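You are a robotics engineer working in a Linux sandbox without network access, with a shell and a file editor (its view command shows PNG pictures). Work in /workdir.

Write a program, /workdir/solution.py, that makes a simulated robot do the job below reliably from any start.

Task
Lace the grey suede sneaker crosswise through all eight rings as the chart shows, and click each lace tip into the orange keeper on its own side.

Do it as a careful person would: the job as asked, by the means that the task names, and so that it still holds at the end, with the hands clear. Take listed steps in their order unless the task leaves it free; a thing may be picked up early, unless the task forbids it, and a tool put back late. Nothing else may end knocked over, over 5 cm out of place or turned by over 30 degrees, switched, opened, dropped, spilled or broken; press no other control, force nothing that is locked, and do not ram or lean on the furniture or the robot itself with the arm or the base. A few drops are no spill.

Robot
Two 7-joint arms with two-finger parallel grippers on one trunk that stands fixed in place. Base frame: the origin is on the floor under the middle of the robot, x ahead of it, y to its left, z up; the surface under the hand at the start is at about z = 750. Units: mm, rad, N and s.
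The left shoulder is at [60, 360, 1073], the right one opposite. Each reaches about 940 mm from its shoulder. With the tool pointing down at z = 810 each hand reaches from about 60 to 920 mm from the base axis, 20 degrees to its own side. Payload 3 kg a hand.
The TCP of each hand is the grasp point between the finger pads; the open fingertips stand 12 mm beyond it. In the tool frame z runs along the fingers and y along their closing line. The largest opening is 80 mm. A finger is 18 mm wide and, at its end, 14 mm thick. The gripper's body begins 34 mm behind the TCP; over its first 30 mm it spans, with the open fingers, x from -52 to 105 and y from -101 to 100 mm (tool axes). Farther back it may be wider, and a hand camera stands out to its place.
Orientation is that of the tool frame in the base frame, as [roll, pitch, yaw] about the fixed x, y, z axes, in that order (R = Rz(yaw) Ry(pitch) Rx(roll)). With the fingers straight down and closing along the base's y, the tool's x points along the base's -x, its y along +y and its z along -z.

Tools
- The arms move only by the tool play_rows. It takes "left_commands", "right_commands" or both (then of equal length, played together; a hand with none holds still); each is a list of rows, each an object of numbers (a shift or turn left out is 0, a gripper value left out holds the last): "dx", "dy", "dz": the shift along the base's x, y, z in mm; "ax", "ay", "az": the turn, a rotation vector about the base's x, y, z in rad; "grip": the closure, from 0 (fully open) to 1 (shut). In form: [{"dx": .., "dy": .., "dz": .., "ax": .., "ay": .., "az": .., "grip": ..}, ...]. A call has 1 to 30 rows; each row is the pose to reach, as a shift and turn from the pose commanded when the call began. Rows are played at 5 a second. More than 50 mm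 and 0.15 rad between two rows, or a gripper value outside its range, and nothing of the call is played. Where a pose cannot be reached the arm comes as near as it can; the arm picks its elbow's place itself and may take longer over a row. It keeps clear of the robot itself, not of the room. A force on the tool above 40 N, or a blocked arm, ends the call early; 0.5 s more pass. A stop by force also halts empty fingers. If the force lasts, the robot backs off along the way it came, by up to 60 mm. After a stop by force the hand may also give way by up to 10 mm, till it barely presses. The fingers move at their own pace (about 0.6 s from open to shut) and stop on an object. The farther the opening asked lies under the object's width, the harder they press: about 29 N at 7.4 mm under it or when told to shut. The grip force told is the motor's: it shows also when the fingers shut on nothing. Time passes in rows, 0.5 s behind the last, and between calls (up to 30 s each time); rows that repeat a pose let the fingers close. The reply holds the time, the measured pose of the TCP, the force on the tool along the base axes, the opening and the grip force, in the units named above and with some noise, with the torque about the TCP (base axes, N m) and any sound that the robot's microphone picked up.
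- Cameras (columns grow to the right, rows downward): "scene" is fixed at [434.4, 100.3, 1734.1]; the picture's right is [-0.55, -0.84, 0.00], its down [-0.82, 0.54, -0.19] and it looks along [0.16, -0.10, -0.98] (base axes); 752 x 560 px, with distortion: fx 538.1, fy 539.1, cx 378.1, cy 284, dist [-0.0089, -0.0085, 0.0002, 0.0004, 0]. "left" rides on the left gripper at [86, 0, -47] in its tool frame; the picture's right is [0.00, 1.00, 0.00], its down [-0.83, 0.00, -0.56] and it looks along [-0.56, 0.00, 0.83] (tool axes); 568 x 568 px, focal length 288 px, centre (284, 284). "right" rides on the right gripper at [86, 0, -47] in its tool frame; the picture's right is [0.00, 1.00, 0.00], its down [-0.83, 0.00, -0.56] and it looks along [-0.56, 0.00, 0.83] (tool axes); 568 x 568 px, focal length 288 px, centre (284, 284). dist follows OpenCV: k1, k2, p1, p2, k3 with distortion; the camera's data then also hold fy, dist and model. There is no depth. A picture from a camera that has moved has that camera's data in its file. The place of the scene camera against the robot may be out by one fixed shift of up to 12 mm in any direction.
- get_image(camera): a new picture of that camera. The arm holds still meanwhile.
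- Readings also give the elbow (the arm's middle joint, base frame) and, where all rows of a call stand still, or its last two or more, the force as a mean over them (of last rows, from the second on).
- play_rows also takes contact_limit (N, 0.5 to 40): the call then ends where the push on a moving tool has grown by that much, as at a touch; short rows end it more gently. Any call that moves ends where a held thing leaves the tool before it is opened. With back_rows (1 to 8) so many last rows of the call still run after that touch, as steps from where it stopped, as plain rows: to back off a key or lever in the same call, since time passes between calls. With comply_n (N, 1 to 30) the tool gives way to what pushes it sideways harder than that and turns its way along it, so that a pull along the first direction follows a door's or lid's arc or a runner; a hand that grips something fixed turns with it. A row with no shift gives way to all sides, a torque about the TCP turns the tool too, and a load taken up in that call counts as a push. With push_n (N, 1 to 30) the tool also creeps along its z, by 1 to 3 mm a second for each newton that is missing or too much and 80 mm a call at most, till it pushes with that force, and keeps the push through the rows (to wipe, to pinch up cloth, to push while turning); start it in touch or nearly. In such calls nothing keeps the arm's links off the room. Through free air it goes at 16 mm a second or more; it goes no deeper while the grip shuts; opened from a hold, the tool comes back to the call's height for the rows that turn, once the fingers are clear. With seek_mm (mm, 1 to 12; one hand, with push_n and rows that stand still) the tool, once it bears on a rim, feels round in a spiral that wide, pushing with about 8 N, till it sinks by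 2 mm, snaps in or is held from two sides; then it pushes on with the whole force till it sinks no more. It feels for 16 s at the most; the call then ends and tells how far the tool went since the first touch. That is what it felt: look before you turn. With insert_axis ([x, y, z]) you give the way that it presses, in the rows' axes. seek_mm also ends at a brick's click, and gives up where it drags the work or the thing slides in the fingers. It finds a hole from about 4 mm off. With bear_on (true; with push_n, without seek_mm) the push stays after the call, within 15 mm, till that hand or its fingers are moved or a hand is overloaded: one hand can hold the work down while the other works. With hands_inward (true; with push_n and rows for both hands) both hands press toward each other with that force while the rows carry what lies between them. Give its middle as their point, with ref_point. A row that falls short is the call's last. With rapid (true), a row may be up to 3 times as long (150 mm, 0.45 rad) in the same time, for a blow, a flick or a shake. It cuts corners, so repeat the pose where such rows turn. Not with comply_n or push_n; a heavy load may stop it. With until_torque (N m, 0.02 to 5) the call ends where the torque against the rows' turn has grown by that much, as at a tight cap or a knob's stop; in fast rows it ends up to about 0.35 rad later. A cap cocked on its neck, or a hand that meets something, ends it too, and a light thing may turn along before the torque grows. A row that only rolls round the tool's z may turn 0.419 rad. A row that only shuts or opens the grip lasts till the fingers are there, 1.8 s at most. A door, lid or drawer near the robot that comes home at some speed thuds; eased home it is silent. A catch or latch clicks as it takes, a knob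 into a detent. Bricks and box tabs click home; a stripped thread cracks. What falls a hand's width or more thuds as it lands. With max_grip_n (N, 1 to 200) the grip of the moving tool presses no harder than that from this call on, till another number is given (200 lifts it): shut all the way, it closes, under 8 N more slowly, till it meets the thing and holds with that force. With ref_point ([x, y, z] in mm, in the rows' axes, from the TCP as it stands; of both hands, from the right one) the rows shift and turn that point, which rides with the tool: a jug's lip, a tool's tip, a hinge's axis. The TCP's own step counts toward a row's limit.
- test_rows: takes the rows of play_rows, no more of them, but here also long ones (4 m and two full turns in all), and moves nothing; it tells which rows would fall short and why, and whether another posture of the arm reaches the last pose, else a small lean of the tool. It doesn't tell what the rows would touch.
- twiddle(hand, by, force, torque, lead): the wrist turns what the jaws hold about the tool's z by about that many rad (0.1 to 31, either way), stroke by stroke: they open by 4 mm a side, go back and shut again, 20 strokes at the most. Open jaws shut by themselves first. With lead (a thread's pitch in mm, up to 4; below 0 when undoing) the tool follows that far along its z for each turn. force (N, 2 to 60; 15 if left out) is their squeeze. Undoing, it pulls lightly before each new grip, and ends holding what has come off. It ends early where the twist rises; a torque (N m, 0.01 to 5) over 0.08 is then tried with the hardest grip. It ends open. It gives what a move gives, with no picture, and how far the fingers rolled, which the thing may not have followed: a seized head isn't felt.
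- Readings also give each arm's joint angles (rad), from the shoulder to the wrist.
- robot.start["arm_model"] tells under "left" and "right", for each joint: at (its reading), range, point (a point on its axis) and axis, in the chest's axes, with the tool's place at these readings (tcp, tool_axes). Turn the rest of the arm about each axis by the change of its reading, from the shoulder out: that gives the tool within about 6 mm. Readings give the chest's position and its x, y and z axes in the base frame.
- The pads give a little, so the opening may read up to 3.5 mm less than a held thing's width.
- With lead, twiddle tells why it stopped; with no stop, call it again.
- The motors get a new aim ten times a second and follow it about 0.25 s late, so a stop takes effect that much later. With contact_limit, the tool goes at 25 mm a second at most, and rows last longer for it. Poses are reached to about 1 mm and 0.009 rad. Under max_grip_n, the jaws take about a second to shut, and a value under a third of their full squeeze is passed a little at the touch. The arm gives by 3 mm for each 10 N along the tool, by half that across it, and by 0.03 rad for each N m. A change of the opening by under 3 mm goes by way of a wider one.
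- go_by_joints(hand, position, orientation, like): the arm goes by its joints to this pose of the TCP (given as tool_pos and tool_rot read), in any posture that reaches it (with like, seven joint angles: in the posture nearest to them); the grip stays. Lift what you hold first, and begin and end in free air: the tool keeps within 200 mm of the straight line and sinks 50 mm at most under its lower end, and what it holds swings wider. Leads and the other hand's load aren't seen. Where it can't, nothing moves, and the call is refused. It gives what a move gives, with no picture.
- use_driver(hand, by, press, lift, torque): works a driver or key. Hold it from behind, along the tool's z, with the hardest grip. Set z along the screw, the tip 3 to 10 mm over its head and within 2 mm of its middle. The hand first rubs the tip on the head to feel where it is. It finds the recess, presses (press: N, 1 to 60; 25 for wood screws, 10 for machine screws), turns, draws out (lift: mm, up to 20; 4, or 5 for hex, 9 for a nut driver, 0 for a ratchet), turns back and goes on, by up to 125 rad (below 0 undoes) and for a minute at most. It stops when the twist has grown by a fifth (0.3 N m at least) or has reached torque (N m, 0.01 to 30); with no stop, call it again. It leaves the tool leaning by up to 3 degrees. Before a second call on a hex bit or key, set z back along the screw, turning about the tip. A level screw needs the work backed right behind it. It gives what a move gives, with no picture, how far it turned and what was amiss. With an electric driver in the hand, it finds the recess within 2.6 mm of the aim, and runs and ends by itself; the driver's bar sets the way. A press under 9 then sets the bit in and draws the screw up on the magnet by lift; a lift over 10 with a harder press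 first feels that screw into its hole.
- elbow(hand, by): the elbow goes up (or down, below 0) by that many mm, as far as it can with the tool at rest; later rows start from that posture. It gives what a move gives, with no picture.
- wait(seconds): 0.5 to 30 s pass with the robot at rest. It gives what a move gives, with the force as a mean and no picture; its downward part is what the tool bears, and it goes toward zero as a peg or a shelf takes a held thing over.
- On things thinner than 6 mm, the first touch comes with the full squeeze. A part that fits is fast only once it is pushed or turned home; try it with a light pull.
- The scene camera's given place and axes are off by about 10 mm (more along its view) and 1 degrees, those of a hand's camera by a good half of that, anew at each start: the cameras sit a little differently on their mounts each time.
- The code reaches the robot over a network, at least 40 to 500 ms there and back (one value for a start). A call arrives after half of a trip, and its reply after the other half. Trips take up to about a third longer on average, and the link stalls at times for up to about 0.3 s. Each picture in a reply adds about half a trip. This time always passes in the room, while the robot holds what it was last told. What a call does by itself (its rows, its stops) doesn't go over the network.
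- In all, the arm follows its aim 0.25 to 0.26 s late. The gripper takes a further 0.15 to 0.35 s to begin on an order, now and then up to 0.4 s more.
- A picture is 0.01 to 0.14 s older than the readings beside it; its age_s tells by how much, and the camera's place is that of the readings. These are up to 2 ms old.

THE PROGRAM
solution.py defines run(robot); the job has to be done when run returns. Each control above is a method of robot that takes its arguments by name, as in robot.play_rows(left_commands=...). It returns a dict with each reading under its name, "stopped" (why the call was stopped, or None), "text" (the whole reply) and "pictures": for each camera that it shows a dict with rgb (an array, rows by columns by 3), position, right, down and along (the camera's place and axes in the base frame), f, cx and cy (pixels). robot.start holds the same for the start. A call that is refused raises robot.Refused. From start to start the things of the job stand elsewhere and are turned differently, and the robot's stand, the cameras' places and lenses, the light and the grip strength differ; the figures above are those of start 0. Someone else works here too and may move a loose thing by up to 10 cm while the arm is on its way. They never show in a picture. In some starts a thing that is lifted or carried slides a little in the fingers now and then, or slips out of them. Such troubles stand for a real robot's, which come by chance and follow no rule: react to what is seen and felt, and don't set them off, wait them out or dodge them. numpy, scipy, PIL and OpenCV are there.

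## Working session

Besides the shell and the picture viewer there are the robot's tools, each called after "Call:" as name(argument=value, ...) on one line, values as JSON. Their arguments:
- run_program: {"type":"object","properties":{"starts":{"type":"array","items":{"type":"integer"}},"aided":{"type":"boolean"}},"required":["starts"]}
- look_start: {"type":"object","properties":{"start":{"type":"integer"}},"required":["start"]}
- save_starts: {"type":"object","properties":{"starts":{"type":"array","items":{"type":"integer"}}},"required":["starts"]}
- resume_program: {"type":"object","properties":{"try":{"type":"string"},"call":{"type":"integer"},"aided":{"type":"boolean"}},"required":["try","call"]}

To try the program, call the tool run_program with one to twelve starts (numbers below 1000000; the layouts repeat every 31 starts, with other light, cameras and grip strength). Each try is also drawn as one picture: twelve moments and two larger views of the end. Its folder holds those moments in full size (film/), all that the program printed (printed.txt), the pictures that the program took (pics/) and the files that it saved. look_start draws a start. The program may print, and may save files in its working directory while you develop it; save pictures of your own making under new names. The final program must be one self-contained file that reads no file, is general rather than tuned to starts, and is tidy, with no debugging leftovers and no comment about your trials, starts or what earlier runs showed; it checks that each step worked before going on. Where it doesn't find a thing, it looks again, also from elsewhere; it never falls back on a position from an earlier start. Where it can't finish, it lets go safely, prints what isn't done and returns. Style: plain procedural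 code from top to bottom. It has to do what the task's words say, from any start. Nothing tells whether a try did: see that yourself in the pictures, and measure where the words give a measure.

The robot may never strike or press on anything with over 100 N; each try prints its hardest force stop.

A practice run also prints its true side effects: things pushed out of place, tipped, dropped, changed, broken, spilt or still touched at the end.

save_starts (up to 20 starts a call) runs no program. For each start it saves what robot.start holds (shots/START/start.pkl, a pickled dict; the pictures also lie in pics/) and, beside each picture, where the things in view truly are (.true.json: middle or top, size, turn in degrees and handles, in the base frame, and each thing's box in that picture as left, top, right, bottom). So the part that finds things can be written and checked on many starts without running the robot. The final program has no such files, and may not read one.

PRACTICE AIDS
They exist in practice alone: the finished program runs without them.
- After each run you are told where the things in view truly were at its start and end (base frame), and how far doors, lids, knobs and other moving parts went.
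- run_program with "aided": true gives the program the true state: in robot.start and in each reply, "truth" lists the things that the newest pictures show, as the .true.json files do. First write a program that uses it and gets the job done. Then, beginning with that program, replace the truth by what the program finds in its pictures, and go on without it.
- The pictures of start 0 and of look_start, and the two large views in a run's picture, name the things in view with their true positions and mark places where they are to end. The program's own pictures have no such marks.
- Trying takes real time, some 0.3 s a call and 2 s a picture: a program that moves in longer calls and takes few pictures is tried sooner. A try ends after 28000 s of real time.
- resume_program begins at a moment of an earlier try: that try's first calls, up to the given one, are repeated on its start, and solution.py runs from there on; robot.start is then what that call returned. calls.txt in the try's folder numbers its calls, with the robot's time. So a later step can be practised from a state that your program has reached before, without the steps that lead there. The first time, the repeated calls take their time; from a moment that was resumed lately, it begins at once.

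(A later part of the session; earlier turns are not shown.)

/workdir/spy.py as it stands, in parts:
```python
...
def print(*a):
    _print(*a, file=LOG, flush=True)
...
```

View /tmp/m.png

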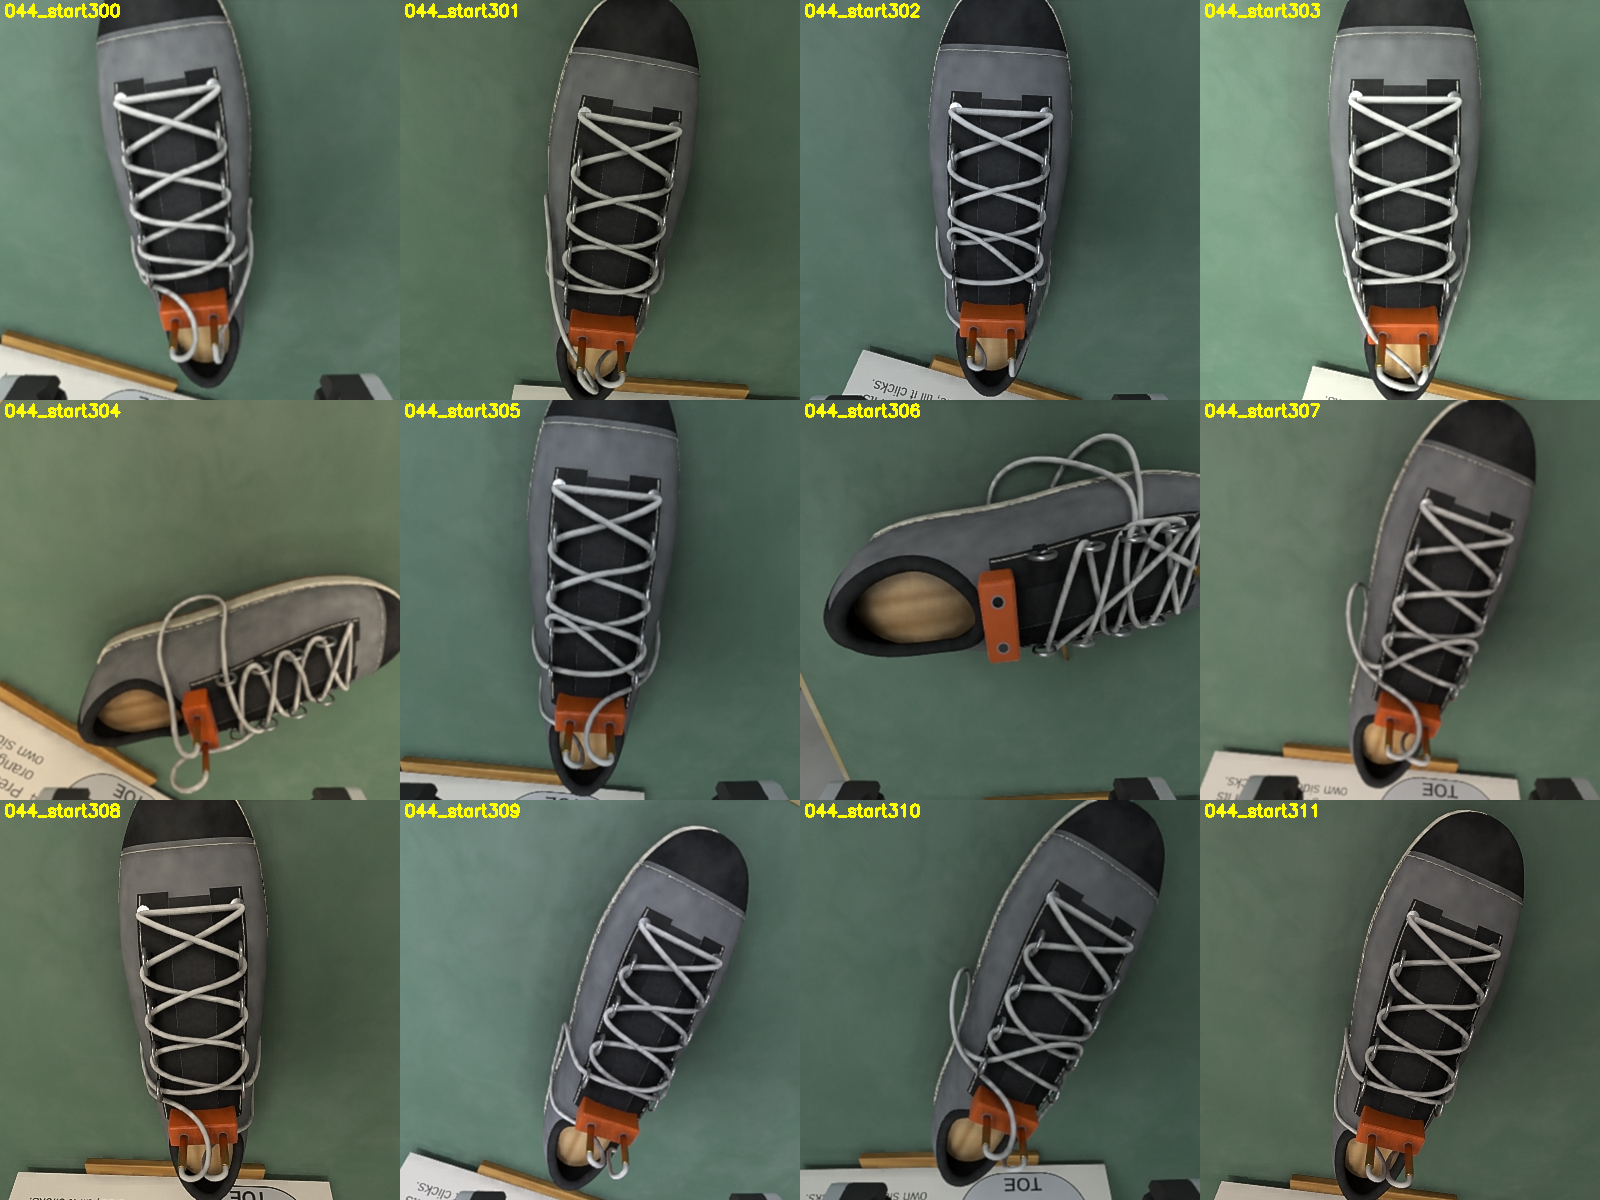

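View /workdir/runs/044_start306/film.png

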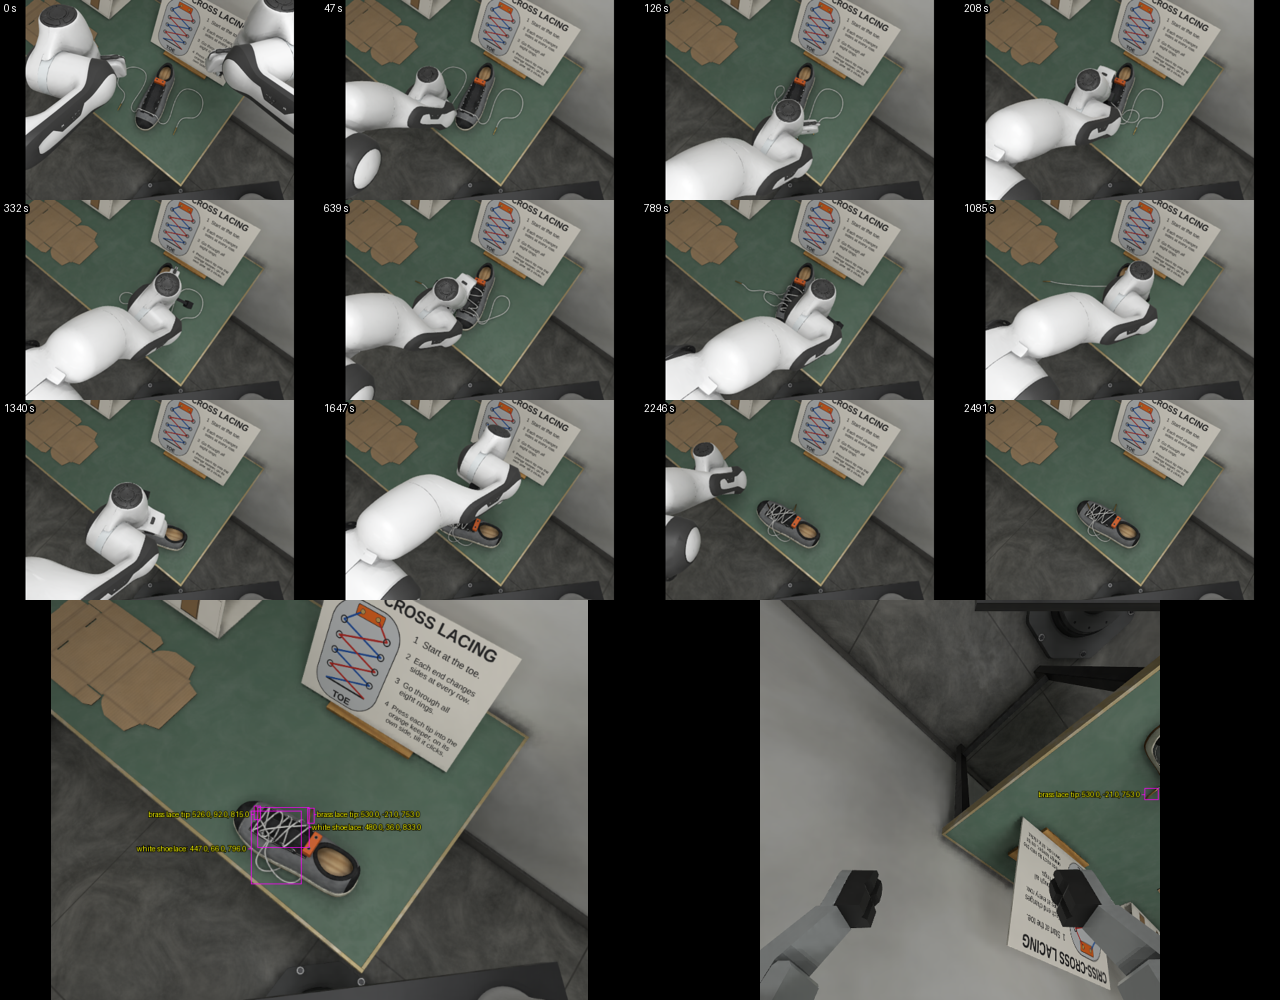

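```bash
cd /workdir && cat zoom.py; python3 - <<'E'
import numpy as np
D={300:((737,19,-110),(783,17),(775,-8)),301:((603,-29,-133),(643,-52),(625,-70)),302:((664,-20,-125),(711,-38),(696,-60)),303:((586,-38,-127),(628,-53),(612,-74)),304:((690,-213,-157),(721,-251),(697,-261)),305:((696,44,-122),(740,32),(726,10)),307:((648,-104,-146),(685,-136),(664,-151)),308:((662,-25,-119),(713,-37),(701,-60)),309:((688,71,-137),(729,45),(709,28)),310:((639,-31,-153),(671,-65),(648,-77)),311:((634,-83,-148),(668,-112),(646,-126))}
for s,(sh,a,b) in D.items():
    t=np.radians(sh[2]+90); u=np.array([np.cos(t),np.sin(t)]); v=np.array([-u[1],u[0]])
    a=np.array(a,float);b=np.array(b,float);m=(a+b)/2-sh[:2]
    d=a-b
    print(s,'keeper along %.1f across %.1f'%(m@u,m@v),'turn %.1f'%np.degrees(np.arctan2(-(d@u),d@v)),'gap %.1f'%np.linalg.norm(d))
E
grep -n "" runs/044_start306/calls.txt | sed -n 1,5p; ls runs/044_start306/pics | wc -l; ls runs/044_start306/pics | tail -5; grep -n -i "stop" runs/044_start306/calls.txt | head -40
```

```text
import sys,glob,cv2,numpy as np,os
# zoom.py RUN:START[:k] ... : the laced part of the k-th last hand picture, enlarged
ims=[]
for a in sys.argv[1:]:
    r,s,*k=a.split(':'); run=f'runs/{r}_start{s}'
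    f=[p for p in sorted(glob.glob(run+'/pics/*.png'),key=lambda p:int(os.path.basename(p).split('_')[0])) if 'scene' not in p][-int(k[0]) if k else -1]
    im=cv2.imread(f); b,g,r_=cv2.split(im.astype(float)); o=(r_>1.7*g)&(r_>2.2*b)&(r_>50); y,x=np.argwhere(o).mean(0).astype(int)
    im=cv2.copyMakeBorder(im,300,300,300,300,0)[y+300-230:y+300+70,x+300-130:x+300+130]
    im=cv2.resize(im,None,fx=2,fy=2,interpolation=cv2.INTER_CUBIC); im=(255*(im/255.)**0.7).astype(np.uint8); cv2.putText(im,a,(4,16),0,.55,(0,255,255),2); ims.append(im)
while len(ims)%3: ims.append(ims[0]*0)
cv2.imwrite('/tmp/m.png',np.vstack([np.hstack(ims[i:i+3]) for i in range(0,len(ims),3)]))
300 keeper along 44.4 across 0.7 turn 2.3 gap 26.2
301 keeper along 44.5 across -2.3 turn -2.0 gap 25.5
302 keeper along 49.0 across -1.1 turn 0.7 gap 26.6
303 keeper along 42.5 across 0.1 turn -0.3 gap 26.4
304 keeper along 47.0 across 0.7 turn -0.4 gap 26.0
305 keeper along 43.6 across 0.1 turn -0.5 gap 26.1
307 keeper along 47.6 across -0.1 turn 1.5 gap 25.8
308 keeper along 50.8 across 1.3 turn 1.4 gap 25.9
309 keeper along 46.4 across -0.9 turn -2.6 gap 26.2
310 keeper along 44.9 across 0.1 turn 0.6 gap 25.9
311 keeper along 42.7 across 0.4 turn 0.5 gap 26.1
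1:1 2.9 s play_rows
2:2 5.1 s play_rows
3:3 5.3 s get_image
4:4 7.1 s play_rows
5:5 7.3 s get_image
642
993_left.png
995_left.json
995_left.png
998_left.json
998_left.png
```

```bash
cd /workdir && python3 zoom.py 044:300 044:301 044:302 044:303 044:304 044:305 && cp /tmp/m.png /tmp/z1.png && python3 zoom.py 044:307 044:308 044:309 044:310 044:311 044:304:2 && cp /tmp/m.png /tmp/z2.png
python3 - <<'E'
import glob,os,cv2,numpy as np,re
run='runs/044_start306'
T={int(l.split()[0]):float(l.split()[1]) for l in open(run+'/calls.txt') if l[0].isdigit()}
fs=sorted(glob.glob(run+'/pics/*.png'),key=lambda p:int(os.path.basename(p).split('_')[0]))
print([(int(os.path.basename(f).split('_')[0]),os.path.basename(f).split('_')[1][0],T.get(int(os.path.basename(f).split('_')[0]))) for f in fs])
E
```

```text
[(0, 's', None), (0, 'l', None), (0, 'r', None), (4, 'l', 7.1), (6, 'l', 10.6), (9, 'l', 12.7), (11, 'l', 15.9), (14, 'l', 21.2), (16, 'l', 23.9), (19, 'l', 30.8), (21, 'l', 32.9), (25, 'l', 37.0), (27, 'l', 39.8), (29, 'l', 43.4), (32, 'l', 48.5), (47, 'l', 85.3), (49, 'l', 87.5), (62, 'l', 111.0), (64, 'l', 120.0), (66, 'l', 122.9), (69, 'l', 126.4), (71, 'l', 128.4), (89, 'l', 173.9), (91, 'l', 177.6), (93, 'l', 181.6), (95, 'l', 185.4), (114, 'l', 213.8), (116, 'l', 220.0), (125, 'l', 236.1), (127, 'l', 238.2), (130, 'l', 240.6), (132, 'l', 242.6), (134, 'l', 246.9), (152, 'l', 298.0), (154, 'l', 301.8), (156, 'l', 305.7), (158, 'l', 309.2), (160, 'l', 316.3), (162, 'l', 320.4), (182, 'l', 359.6), (185, 'l', 362.0), (197, 'l', 390.5), (199, 'l', 393.8), (201, 'l', 398.0), (203, 'l', 401.2), (205, 'l', 409.1), (220, 'l', 450.7), (222, 'l', 455.0), (227, 'l', 459.2), (229, 'l', 461.3), (233, 'l', 467.1), (235, 'l', 472.7), (253, 'l', 507.9), (256, 'l', 518.5), (264, 'l', 543.7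), (266, 'l', 555.8), (268, 'l', 569.2), (271, 'l', 573.7), (273, 'l', 578.9), (287, 'l', 605.9), (289, 'l', 609.9), (291, 'l', 614.0), (293, 'l', 618.1), (296, 'l', 620.3), (319, 'l', 661.4), (321, 'l', 663.5), (331, 'l', 694.4), (334, 'l', 710.5), (341, 'l', 723.1), (343, 'l', 727.2), (345, 'l', 734.1), (347, 'l', 740.4), (349, 'l', 742.5), (362, 'l', 765.6), (364, 'l', 773.3), (366, 'l', 776.4), (368, 'l', 778.6), (387, 'l', 819.4), (389, 'l', 827.7), (398, 'l', 847.8), (400, 'l', 850.9), (402, 'l', 853.2), (404, 'l', 855.3), (407, 'l', 859.4), (419, 'l', 882.4), (421, 'l', 884.4), (423, 'l', 887.0), (425, 'l', 889.1), (427, 'l', 895.3), (429, 'l', 897.9), (446, 'l', 942.2), (448, 'l', 944.6), (455, 'l', 961.7), (457, 'l', 969.4), (459, 'l', 971.6), (461, 'l', 978.5), (463, 'l', 982.2), (470, 'l', 999.3), (474, 'l', 1003.6), (476, 'l', 1005.7), (478, 'l', 1011.1), (480, 'l', 1014.7), (483, 'l', 1018.1), (497, 'l', 1065.9), (500, 'l', 1070.3), (502, 'l', 1072.3), (504, 'l', 1074.3), (506, 'l', 1078.0), (509, 'l', 1080.3), (523, 'l', 1106.4), (527, 'l', 1110.4), (529, 'l', 1116.4), (531, 'l', 1119.5), (533, 'l', 1128.5), (536, 'l', 1136.0), (538, 'l', 1138.9), (540, 'l', 1147.8), (542, 'l', 1156.1), (556, 'l', 1180.3), (558, 'l', 1183.3), (560, 'l', 1185.6), (562, 'l', 1188.8), (564, 'l', 1191.2), (566, 'l', 1193.4), (568, 'l', 1196.1), (571, 'l', 1200.9), (573, 'l', 1203.0), (575, 'l', 1205.5), (577, 'l', 1207.7), (580, 'l', 1215.2), (582, 'l', 1218.8), (584, 'l', 1222.9), (586, 'l', 1226.6), (589, 'l', 1236.7), (600, 'l', 1266.3), (617, 'l', 1307.1), (619, 'l', 1312.3), (621, 'l', 1317.4), (623, 'l', 1322.5), (625, 'l', 1330.4), (627, 'l', 1340.3), (629, 'l', 1345.8), (631, 'l', 1348.9), (635, 'l', 1356.7), (637, 'l', 1360.5), (639, 'l', 1363.6), (641, 'l', 1370.9), (643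, 'l', 1378.5), (658, 'l', 1400.4), (660, 'l', 1409.8), (662, 'l', 1413.5), (665, 'l', 1419.3), (691, 'l', 1458.3), (693, 'l', 1464.7), (695, 'l', 1466.7), (707, 'l', 1487.5), (709, 'l', 1490.6), (711, 'l', 1498.8), (713, 'l', 1504.0), (715, 'l', 1507.2), (734, 'l', 1545.8), (736, 'l', 1547.8), (738, 'l', 1549.9), (740, 'l', 1552.0), (742, 'l', 1555.5), (744, 'l', 1557.6), (746, 'l', 1559.9), (748, 'l', 1562.2), (751, 'l', 1568.1), (753, 'l', 1571.8), (757, 'l', 1584.0), (759, 'l', 1593.1), (761, 'l', 1597.0), (763, 'l', 1601.7), (765, 'l', 1607.5), (790, 'l', 1662.2), (792, 'l', 1666.5), (794, 'l', 1670.8), (796, 'l', 1674.2), (798, 'l', 1677.5), (800, 'l', 1679.5), (802, 'l', 1682.3), (804, 'l', 1684.5), (806, 'l', 1687.2), (808, 'l', 1693.7), (810, 'l', 1697.0), (812, 'l', 1700.7), (815, 'l', 1711.0), (836, 'l', 1755.0), (838, 'l', 1757.7), (840, 'l', 1761.2), (842, 'l', 1763.4), (844, 'l', 1766.4), (865, 'l', 1816.2), (867, 'l', 1821.1), (869, 'l', 1824.5), (871, 'l', 1827.7), (873, 'l', 1831.2), (898, 'l', 1874.6), (900, 'l', 1881.6), (902, 'l', 1884.0), (904, 'l', 1885.8), (906, 'l', 1893.3), (916, 'l', 1906.3), (918, 'l', 1909.1), (922, 'l', 1915.8), (924, 'l', 1917.9), (926, 'l', 1923.9), (949, 'l', 1966.7), (951, 'l', 1968.2), (953, 'l', 1973.8), (955, 'l', 1975.8), (957, 'l', 1981.5), (959, 'l', 1984.3), (961, 'l', 1986.3), (969, 'l', 1995.9), (971, 'l', 1997.8), (975, 'l', 2012.3), (977, 'l', 2016.0), (979, 'l', 2018.6), (981, 'l', 2021.5), (983, 'l', 2024.5), (985, 'l', 2030.3), (987, 'l', 2033.7), (989, 'l', 2040.3), (991, 'l', 2042.4), (993, 'l', 2045.7), (995, 'l', 2047.8), (998, 'l', 2051.3), (1001, 'l', 2054.7), (1003, 'l', 2061.4), (1006, 'l', 2069.2), (1008, 'l', 2073.3), (1010, 'l', 2075.6), (1012, 'l', 2078.0), (1015, 'l', 2082.6), (1017, 'l', 2087.0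), (1020, 'l', 2096.5), (1023, 'l', 2098.8), (1025, 'l', 2102.0), (1028, 'l', 2107.1), (1030, 'l', 2108.8), (1032, 'l', 2110.6), (1034, 'l', 2117.2), (1036, 'l', 2122.7), (1038, 'l', 2126.2), (1040, 'l', 2132.6), (1042, 'l', 2135.5), (1056, 'l', 2160.0), (1060, 'l', 2164.9), (1062, 'l', 2166.8), (1064, 'l', 2173.5), (1066, 'l', 2181.2), (1068, 'l', 2185.8), (1070, 'l', 2189.9), (1072, 'l', 2192.7), (1074, 'l', 2195.8), (1087, 'l', 2220.6), (1091, 'l', 2224.4), (1093, 'l', 2231.1), (1095, 'l', 2236.6), (1097, 'l', 2242.4), (1099, 'l', 2246.5), (1101, 'l', 2249.4), (1103, 'l', 2252.5), (1105, 'l', 2256.9), (1117, 'l', 2277.5), (1121, 'l', 2281.1), (1123, 'l', 2287.9), (1125, 'l', 2295.4), (1127, 'l', 2298.9), (1129, 'l', 2301.9), (1131, 'l', 2305.8), (1133, 'l', 2308.7), (1135, 'l', 2314.5), (1147, 'l', 2335.7), (1151, 'l', 2339.3), (1153, 'l', 2345.9), (1155, 'l', 2350.2), (1157, 'l', 2353.5), (1159, 'l', 2356.7), (1161, 'l', 2359.6), (1163, 'l', 2362.6), (1165, 'l', 2370.1), (1177, 'l', 2389.1), (1181, 'l', 2394.1), (1183, 'l', 2395.9), (1185, 'l', 2402.4), (1187, 'l', 2408.8), (1189, 'l', 2411.6), (1191, 'l', 2414.1), (1193, 'l', 2416.9), (1195, 'l', 2420.0), (1208, 'l', 2444.8), (1212, 'l', 2449.6), (1214, 'l', 2451.5), (1216, 'l', 2457.7), (1218, 'l', 2465.2), (1220, 'l', 2471.7), (1222, 'l', 2474.5), (1224, 'l', 2477.8), (1226, 'l', 2482.1), (1240, 'l', None), (1244, 'l', None), (1246, 'l', None), (1248, 'l', None), (1250, 'l', None), (1252, 'l', None), (1254, 'l', None), (1256, 'l', None), (1258, 'l', None), (1271, 'l', None), (1275, 'l', None), (1277, 'l', None), (1279, 'l', None), (1281, 'l', None), (1283, 'l', None), (1285, 'l', None), (1287, 'l', None), (1289, 'l', None), (1299, 'l', None)]
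```

View /tmp/z1.png

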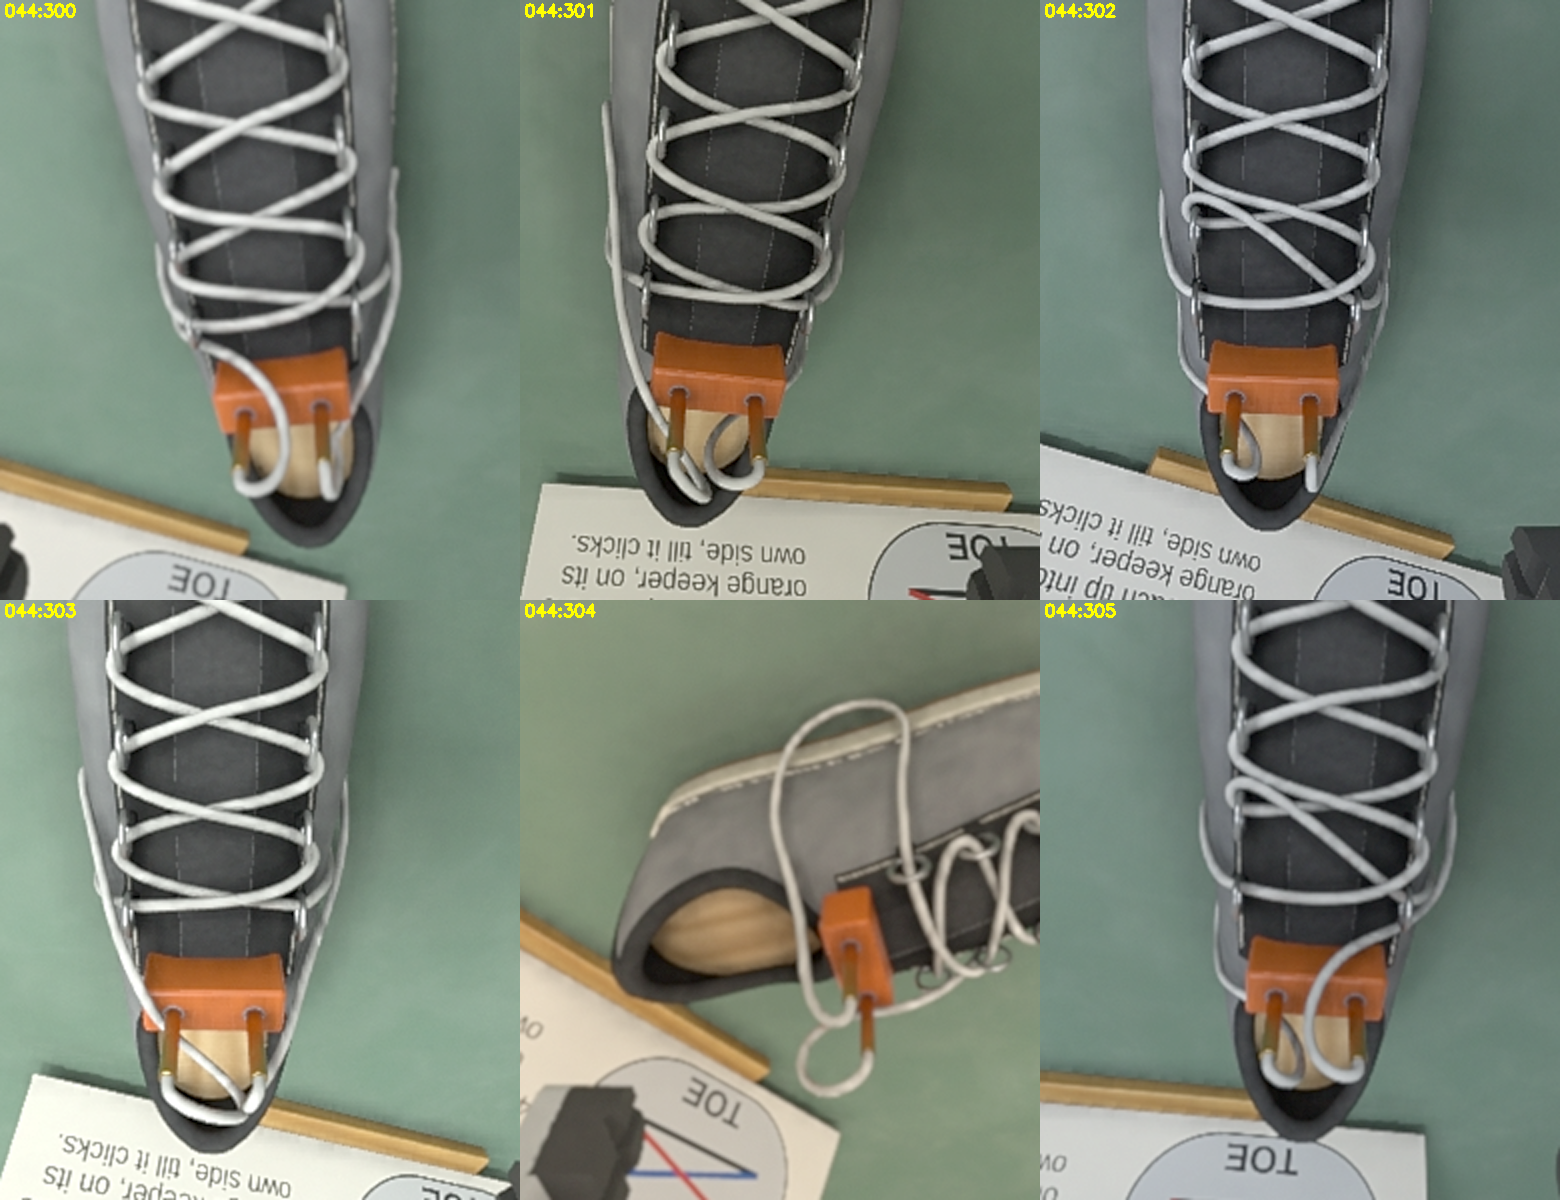

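View /tmp/z2.png

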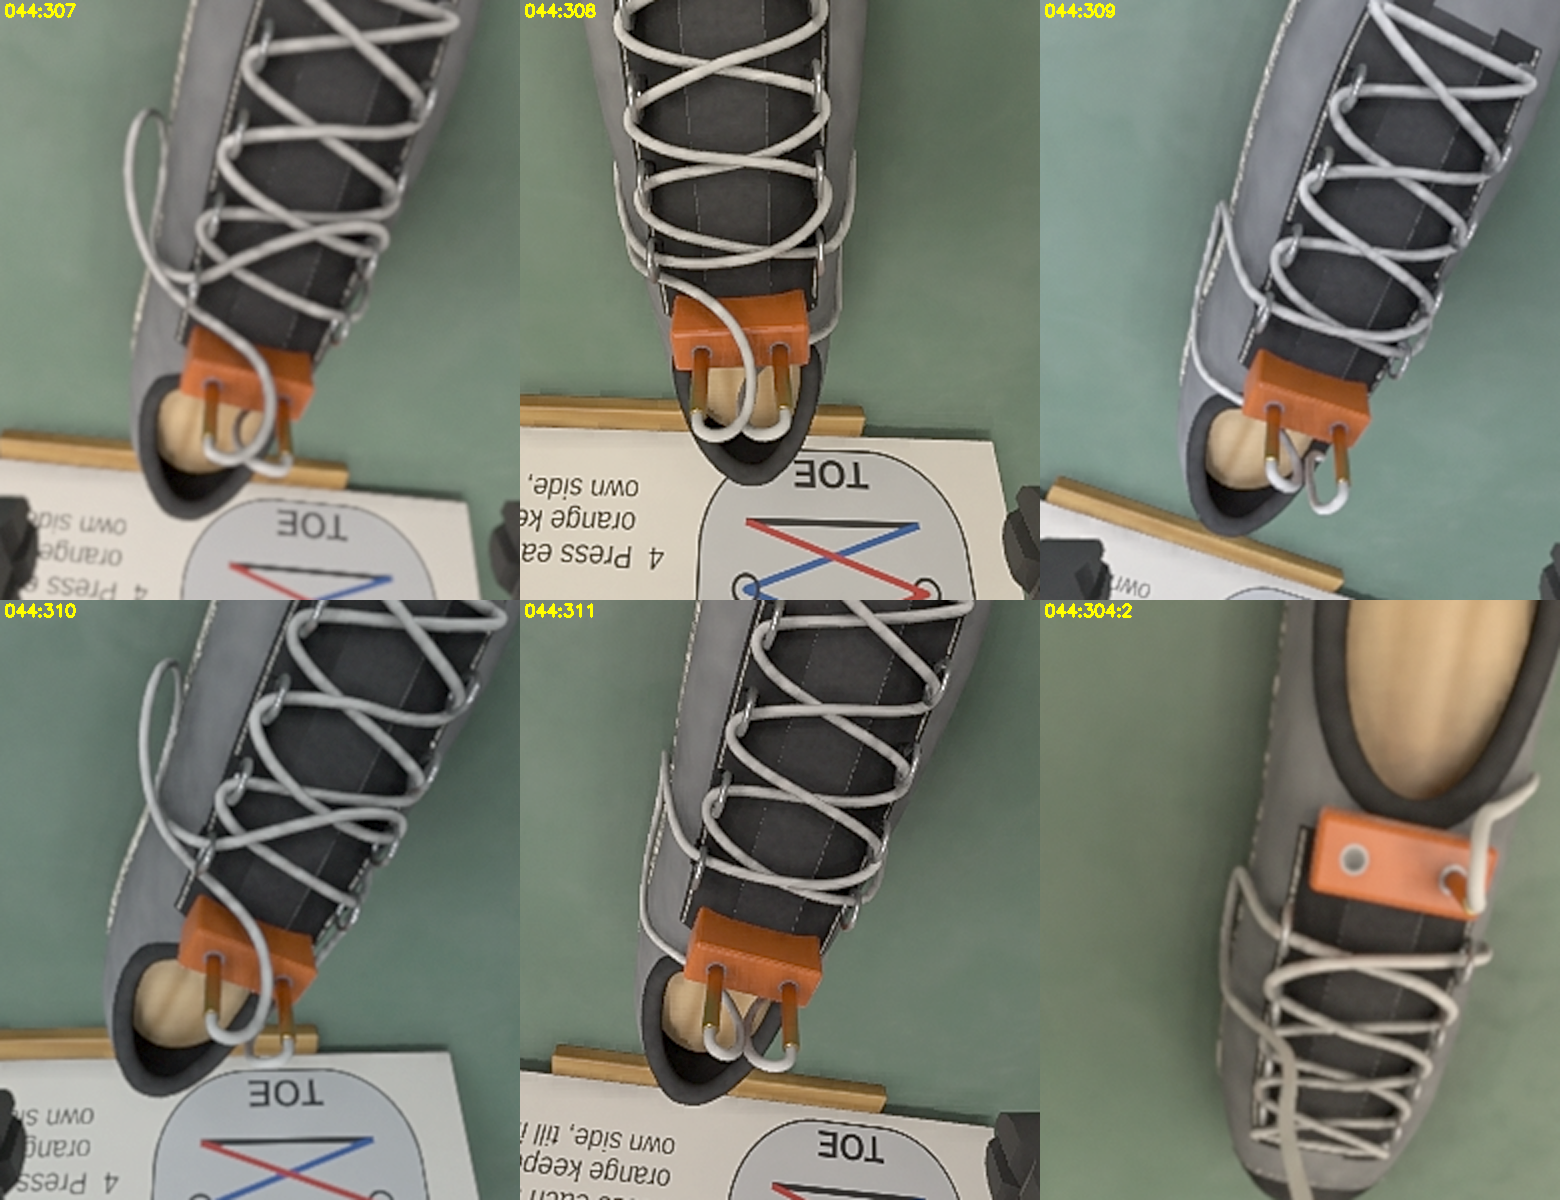

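```bash
cd /workdir && cat > /tmp/mm.py <<'E'
import sys,glob,os,cv2,numpy as np
run=sys.argv[1]; ns=[int(a) for a in sys.argv[3:]]
ims=[]
for n in ns:
    im=cv2.imread(glob.glob(f'{run}/pics/{n:03d}_left.png')[0]); im=cv2.resize(im,(330,330),interpolation=cv2.INTER_AREA); im=(255*(im/255.)**0.75).astype(np.uint8)
    cv2.putText(im,str(n),(4,16),0,.55,(0,255,255),2); ims.append(im)
while len(ims)%5: ims.append(ims[0]*0)
cv2.imwrite(sys.argv[2],np.vstack([np.hstack(ims[i:i+5]) for i in range(0,len(ims),5)]))
E
python3 /tmp/mm.py runs/044_start306 /tmp/a.png 343 349 362 368 387 389 398 407 419 429 446 448 455 463 470 483 497 509 523 527
python3 /tmp/mm.py runs/044_start306 /tmp/b.png 533 542 556 568 577 586 589 600 617 621 631 643 658 665 691 707 734 765 790 836
```

```text
(no output)
```

View /tmp/a.png

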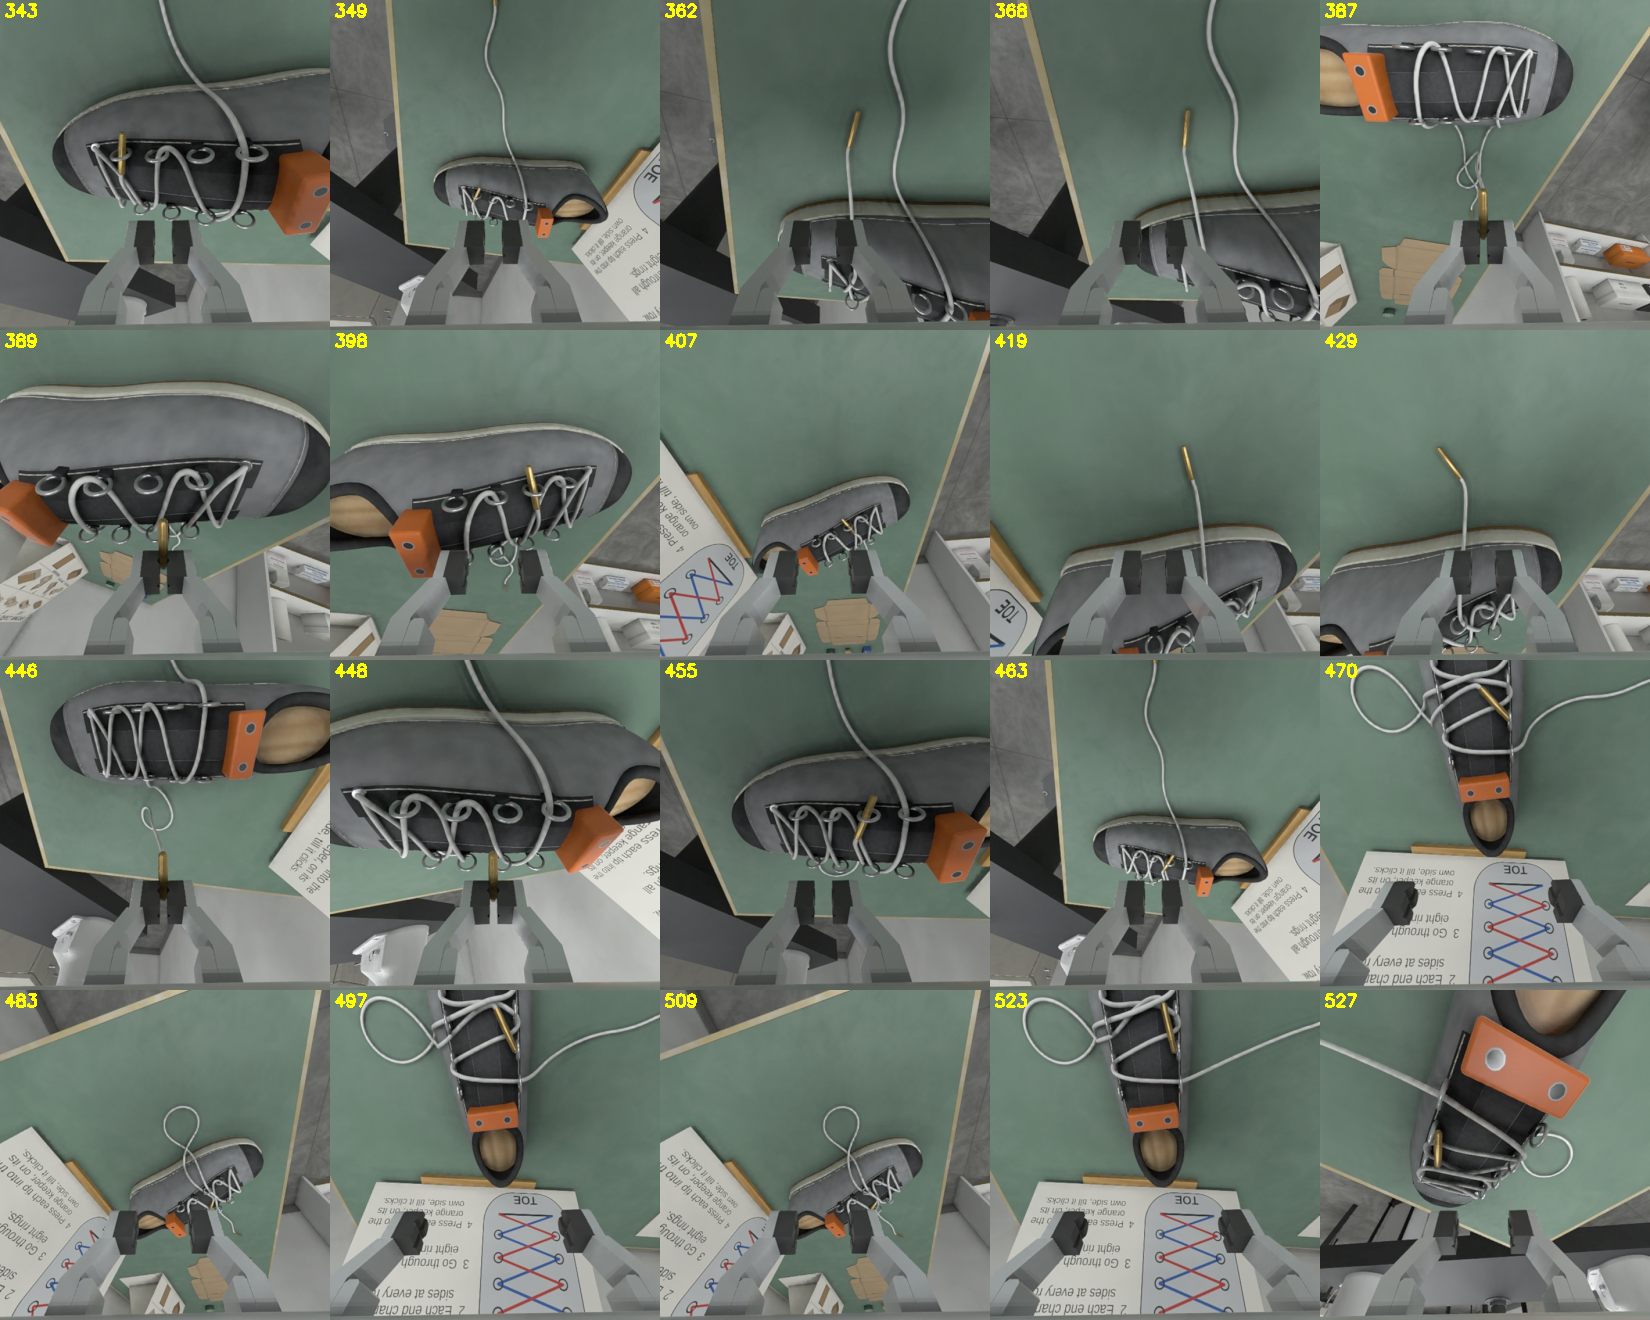

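View /tmp/b.png

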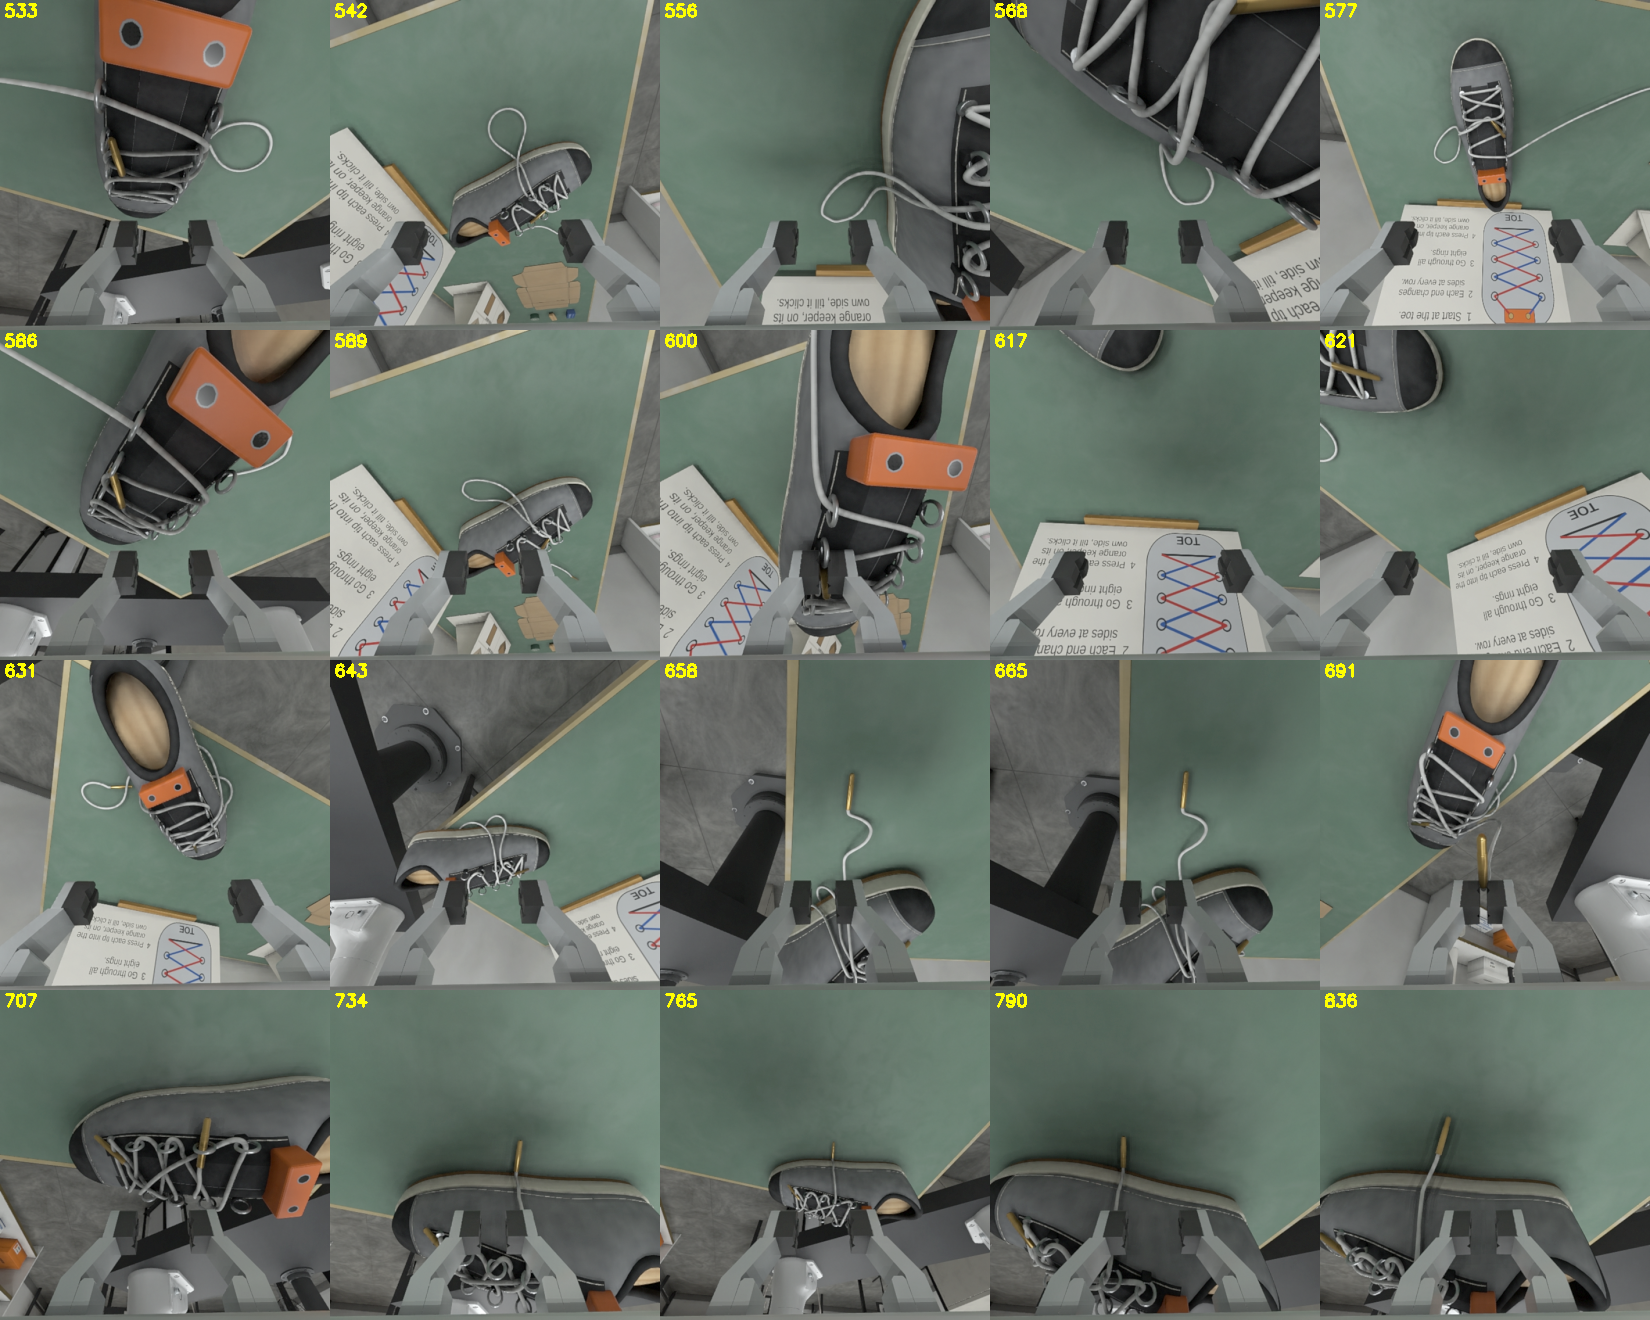

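```bash
cd /workdir && python3 - <<'E'
import json,cv2,numpy as np
run='runs/044_start306/pics/'
def keeper(n):
    im=cv2.imread(run+f'{n:03d}_left.png').astype(float); c=json.load(open(run+f'{n:03d}_left.json'))
    b,g,r=cv2.split(im); o=((r>1.7*g)&(r>2.2*b)&(r>50)).astype(np.uint8)
    k,lab,st,ce=cv2.connectedComponentsWithStats(o); i=1+np.argmax(st[1:,4]); ys,xs=np.nonzero(lab==i)
    f=c.get('f',c.get('fx')); d=np.array(c['along'])+np.outer((xs-c['cx'])/f,c['right'])+np.outer((ys-c['cy'])/f,c['down']); p=np.array(c['position'])
    P=(p+d*((866-p[2])/d[:,2])[:,None])[:,:2]; m=P.mean(0); u=np.linalg.svd(P-m,full_matrices=False)[2][0]
    return m.round(),round(np.degrees(np.arctan2(u[1],u[0]))%180)
for n in (577,631,1299):
    try: print(n,keeper(n))
    except Exception as e: print(n,e)
E
cmp solution.py runs/044_start306/solution.py && echo same-as-tried
grep -n "^import\|^from\|print(" solution.py
echo ---; grep -n -i "start [0-9]\|trial\|debug\|earlier run\|TODO\|imwrite\|pickle\|json\|sleep" solution.py
echo ---; sed -n 1,60p solution.py; echo ...; tail -70 solution.py
```

```text
577 (array([593., -52.]), 63)
631 (array([336., -28.]), 97)
1299 (array([425., -15.]), 140)
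same-as-tried
6:import itertools
7:import re
8:from types import SimpleNamespace
10:import cv2
11:import numpy as np
12:from scipy import ndimage
13:from scipy.optimize import least_squares
14:from scipy.spatial.transform import Rotation
1371:            print(f"The {SIDE_NAMES[end.home]} tip has clicked and lies nowhere else, but is not plainly seen in the keeper.")
1428:            print(f"The tip could not be laid down: {trouble}.")
1466:            print(f"Trying again: {trouble}.")
1473:                print(f"While recovering: {trouble}.")
1483:        print(f"The arm could not be drawn back: {trouble}.")
1488:        print("Not done: the lacing was not begun.")
1491:            print(f"Not done: the {SIDE_NAMES[side]} end is through {end.rings} of its 4 rings, and its tip is not in the keeper.")
1505:        print(f"Giving up: {trouble}.")
---
---
"""Lace the sneaker criss-cross and click both lace tips into the keeper.

One arm does the work. All planning is in the shoe's frame: its origin lies on the table under
the middle of the keeper, with axes toward the heel, to the left of that, and up. Lengths are mm.
"""
import itertools
import re
from types import SimpleNamespace

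import cv2
import numpy as np
from scipy import ndimage
from scipy.optimize import least_squares
from scipy.spatial.transform import Rotation

HEEL, LEFT, UP = np.eye(3)
FINGERS_DOWN = np.diag([1.0, -1.0, -1.0])

# The sneaker and its lace.
TABLE_HEIGHT = 750.0
TABLE_COLOUR = np.array([0.81, 1.0, 0.865], np.float32)
KEEPER = np.array([0.0, 0.0, 125.0])
HOLE_OFFSET, HOLE_DEPTH = 13.0, 10.0
ROWS = np.array([[-126.0, 28.0, 66.0],  # where the lace leaves the toe bar, then the four rings
                 [-103.2, 28.0, 80.7], [-77.1, 28.0, 90.5], [-51.1, 28.0, 99.1], [-25.1, 28.0, 105.4]])
OUTLINE_ALONG = (-197, -182, -155, -126, -103, -50, -20, 0, 55, 92, 110)
OUTLINE_HALF_WIDTH = (1, 35, 48, 54, 56, 53, 47, 46, 46, 36, 1)
OUTLINE_TOP = (20, 40, 54, 68, 78, 96, 105, 108, 110, 116, 116)
TIP_LENGTH, TIP_RADIUS = 36.0, 2.5
END_LENGTH, ROW_LENGTH = 598.0, 68.0
SIDE_NAMES = {1: "left", -1: "right"}

# The robot.
PAD_HALF, FINGER_END, FINGER_THICKNESS = 9.0, 12.5, 14.0
CAMERA_MOUNT = np.array([86.0, 0.0, -47.0])
FLANGE_BACK, WRIST_OFFSET, WRIST_REACH = 207.0, 88.0, 705.0
TRAVEL_HEIGHT = 165.0
KEEPER_LEAN = 12.0
RING_DIP = 0.25
MOST_STEPS, MOST_MISHAPS = 90, 14


class Trouble(Exception):
    """A step did not go as planned."""


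# ---------------------------------------------------------------- geometry

def unit(vector):
    return np.asarray(vector, float) / np.linalg.norm(vector)


def level(vector):
    return unit([vector[0], vector[1], 1e-9] * np.array([1, 1, 0]) + [1e-9, 0, 0])


def about(axis, degrees):
    return Rotation.from_rotvec(unit(axis) * np.radians(degrees)).as_matrix()


...
    position, axes = pose(job)
    travel(job, (brought_in_reach(job, position - 30 * axes[:, 2], axes), axes), step=8, may_stop=True)


def unfinished_end(job):
    """The left end is laced first; then the right end is laced and clicked in, and the left one last."""
    left, right = job.ends[1], job.ends[-1]
    return left if not is_laced(left) else right if not right.clicked else left if not left.clicked else None


def loose_end(side):
    """An end of the lace before any ring; its tip is first looked for on the table beside the toe."""
    beside_toe = make_tip(np.array([ROWS[0, 0] - TIP_LENGTH, side * 130, TIP_RADIUS]), -HEEL)
    return SimpleNamespace(home=side, side=side, tip=beside_toe, rings=0, misses=0,
                           entered=False, drawn=True, strayed=False, clicked=False)


def lace_shoe(job):
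    mishaps = 0
    for _ in range(MOST_STEPS):
        end = unfinished_end(job)
        if end is None or mishaps > MOST_MISHAPS:
            break
        try:
            next_step(job, end)
            if unfinished_end(job) is None:
                check_keeper(job)
        except (Trouble, job.robot.Refused) as trouble:
            print(f"Trying again: {trouble}.")
            mishaps += 1
            try:
                let_go(job, end)
                if unfinished_end(job):
                    measure_shoe(job)
            except (Trouble, job.robot.Refused) as trouble:
                print(f"While recovering: {trouble}.")


def withdraw(job):
    """Open the fingers and take the hand clear of the shoe and the lace."""
    job.held = None
    try:
        set_opening(job, 14)
        park(job, job.hand)
    except (Trouble, job.robot.Refused) as trouble:
        print(f"The arm could not be drawn back: {trouble}.")


def report(job):
    if not job.ends:
        print("Not done: the lacing was not begun.")
    for side, end in job.ends.items():
        if not end.clicked:
            print(f"Not done: the {SIDE_NAMES[side]} end is through {end.rings} of its 4 rings, and its tip is not in the keeper.")


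def run(robot):
    job = SimpleNamespace(robot=robot, reading=robot.start, hand="left", shoulder=shoulder_place(robot, "left"),
                          origin=TABLE_HEIGHT * UP, axes=np.eye(3), mount=np.zeros(6), held=None, ends={},
                          heard="", travel_height=TRAVEL_HEIGHT,
                          gains={camera: white_balance(picture) for camera, picture in robot.start["pictures"].items()})
    try:
        choose_arm(job)
        calibrate(job)
        job.ends = {side: loose_end(side) for side in SIDE_NAMES}
        lace_shoe(job)
    except (Trouble, robot.Refused) as trouble:
        print(f"Giving up: {trouble}.")
    withdraw(job)
    report(job)
```

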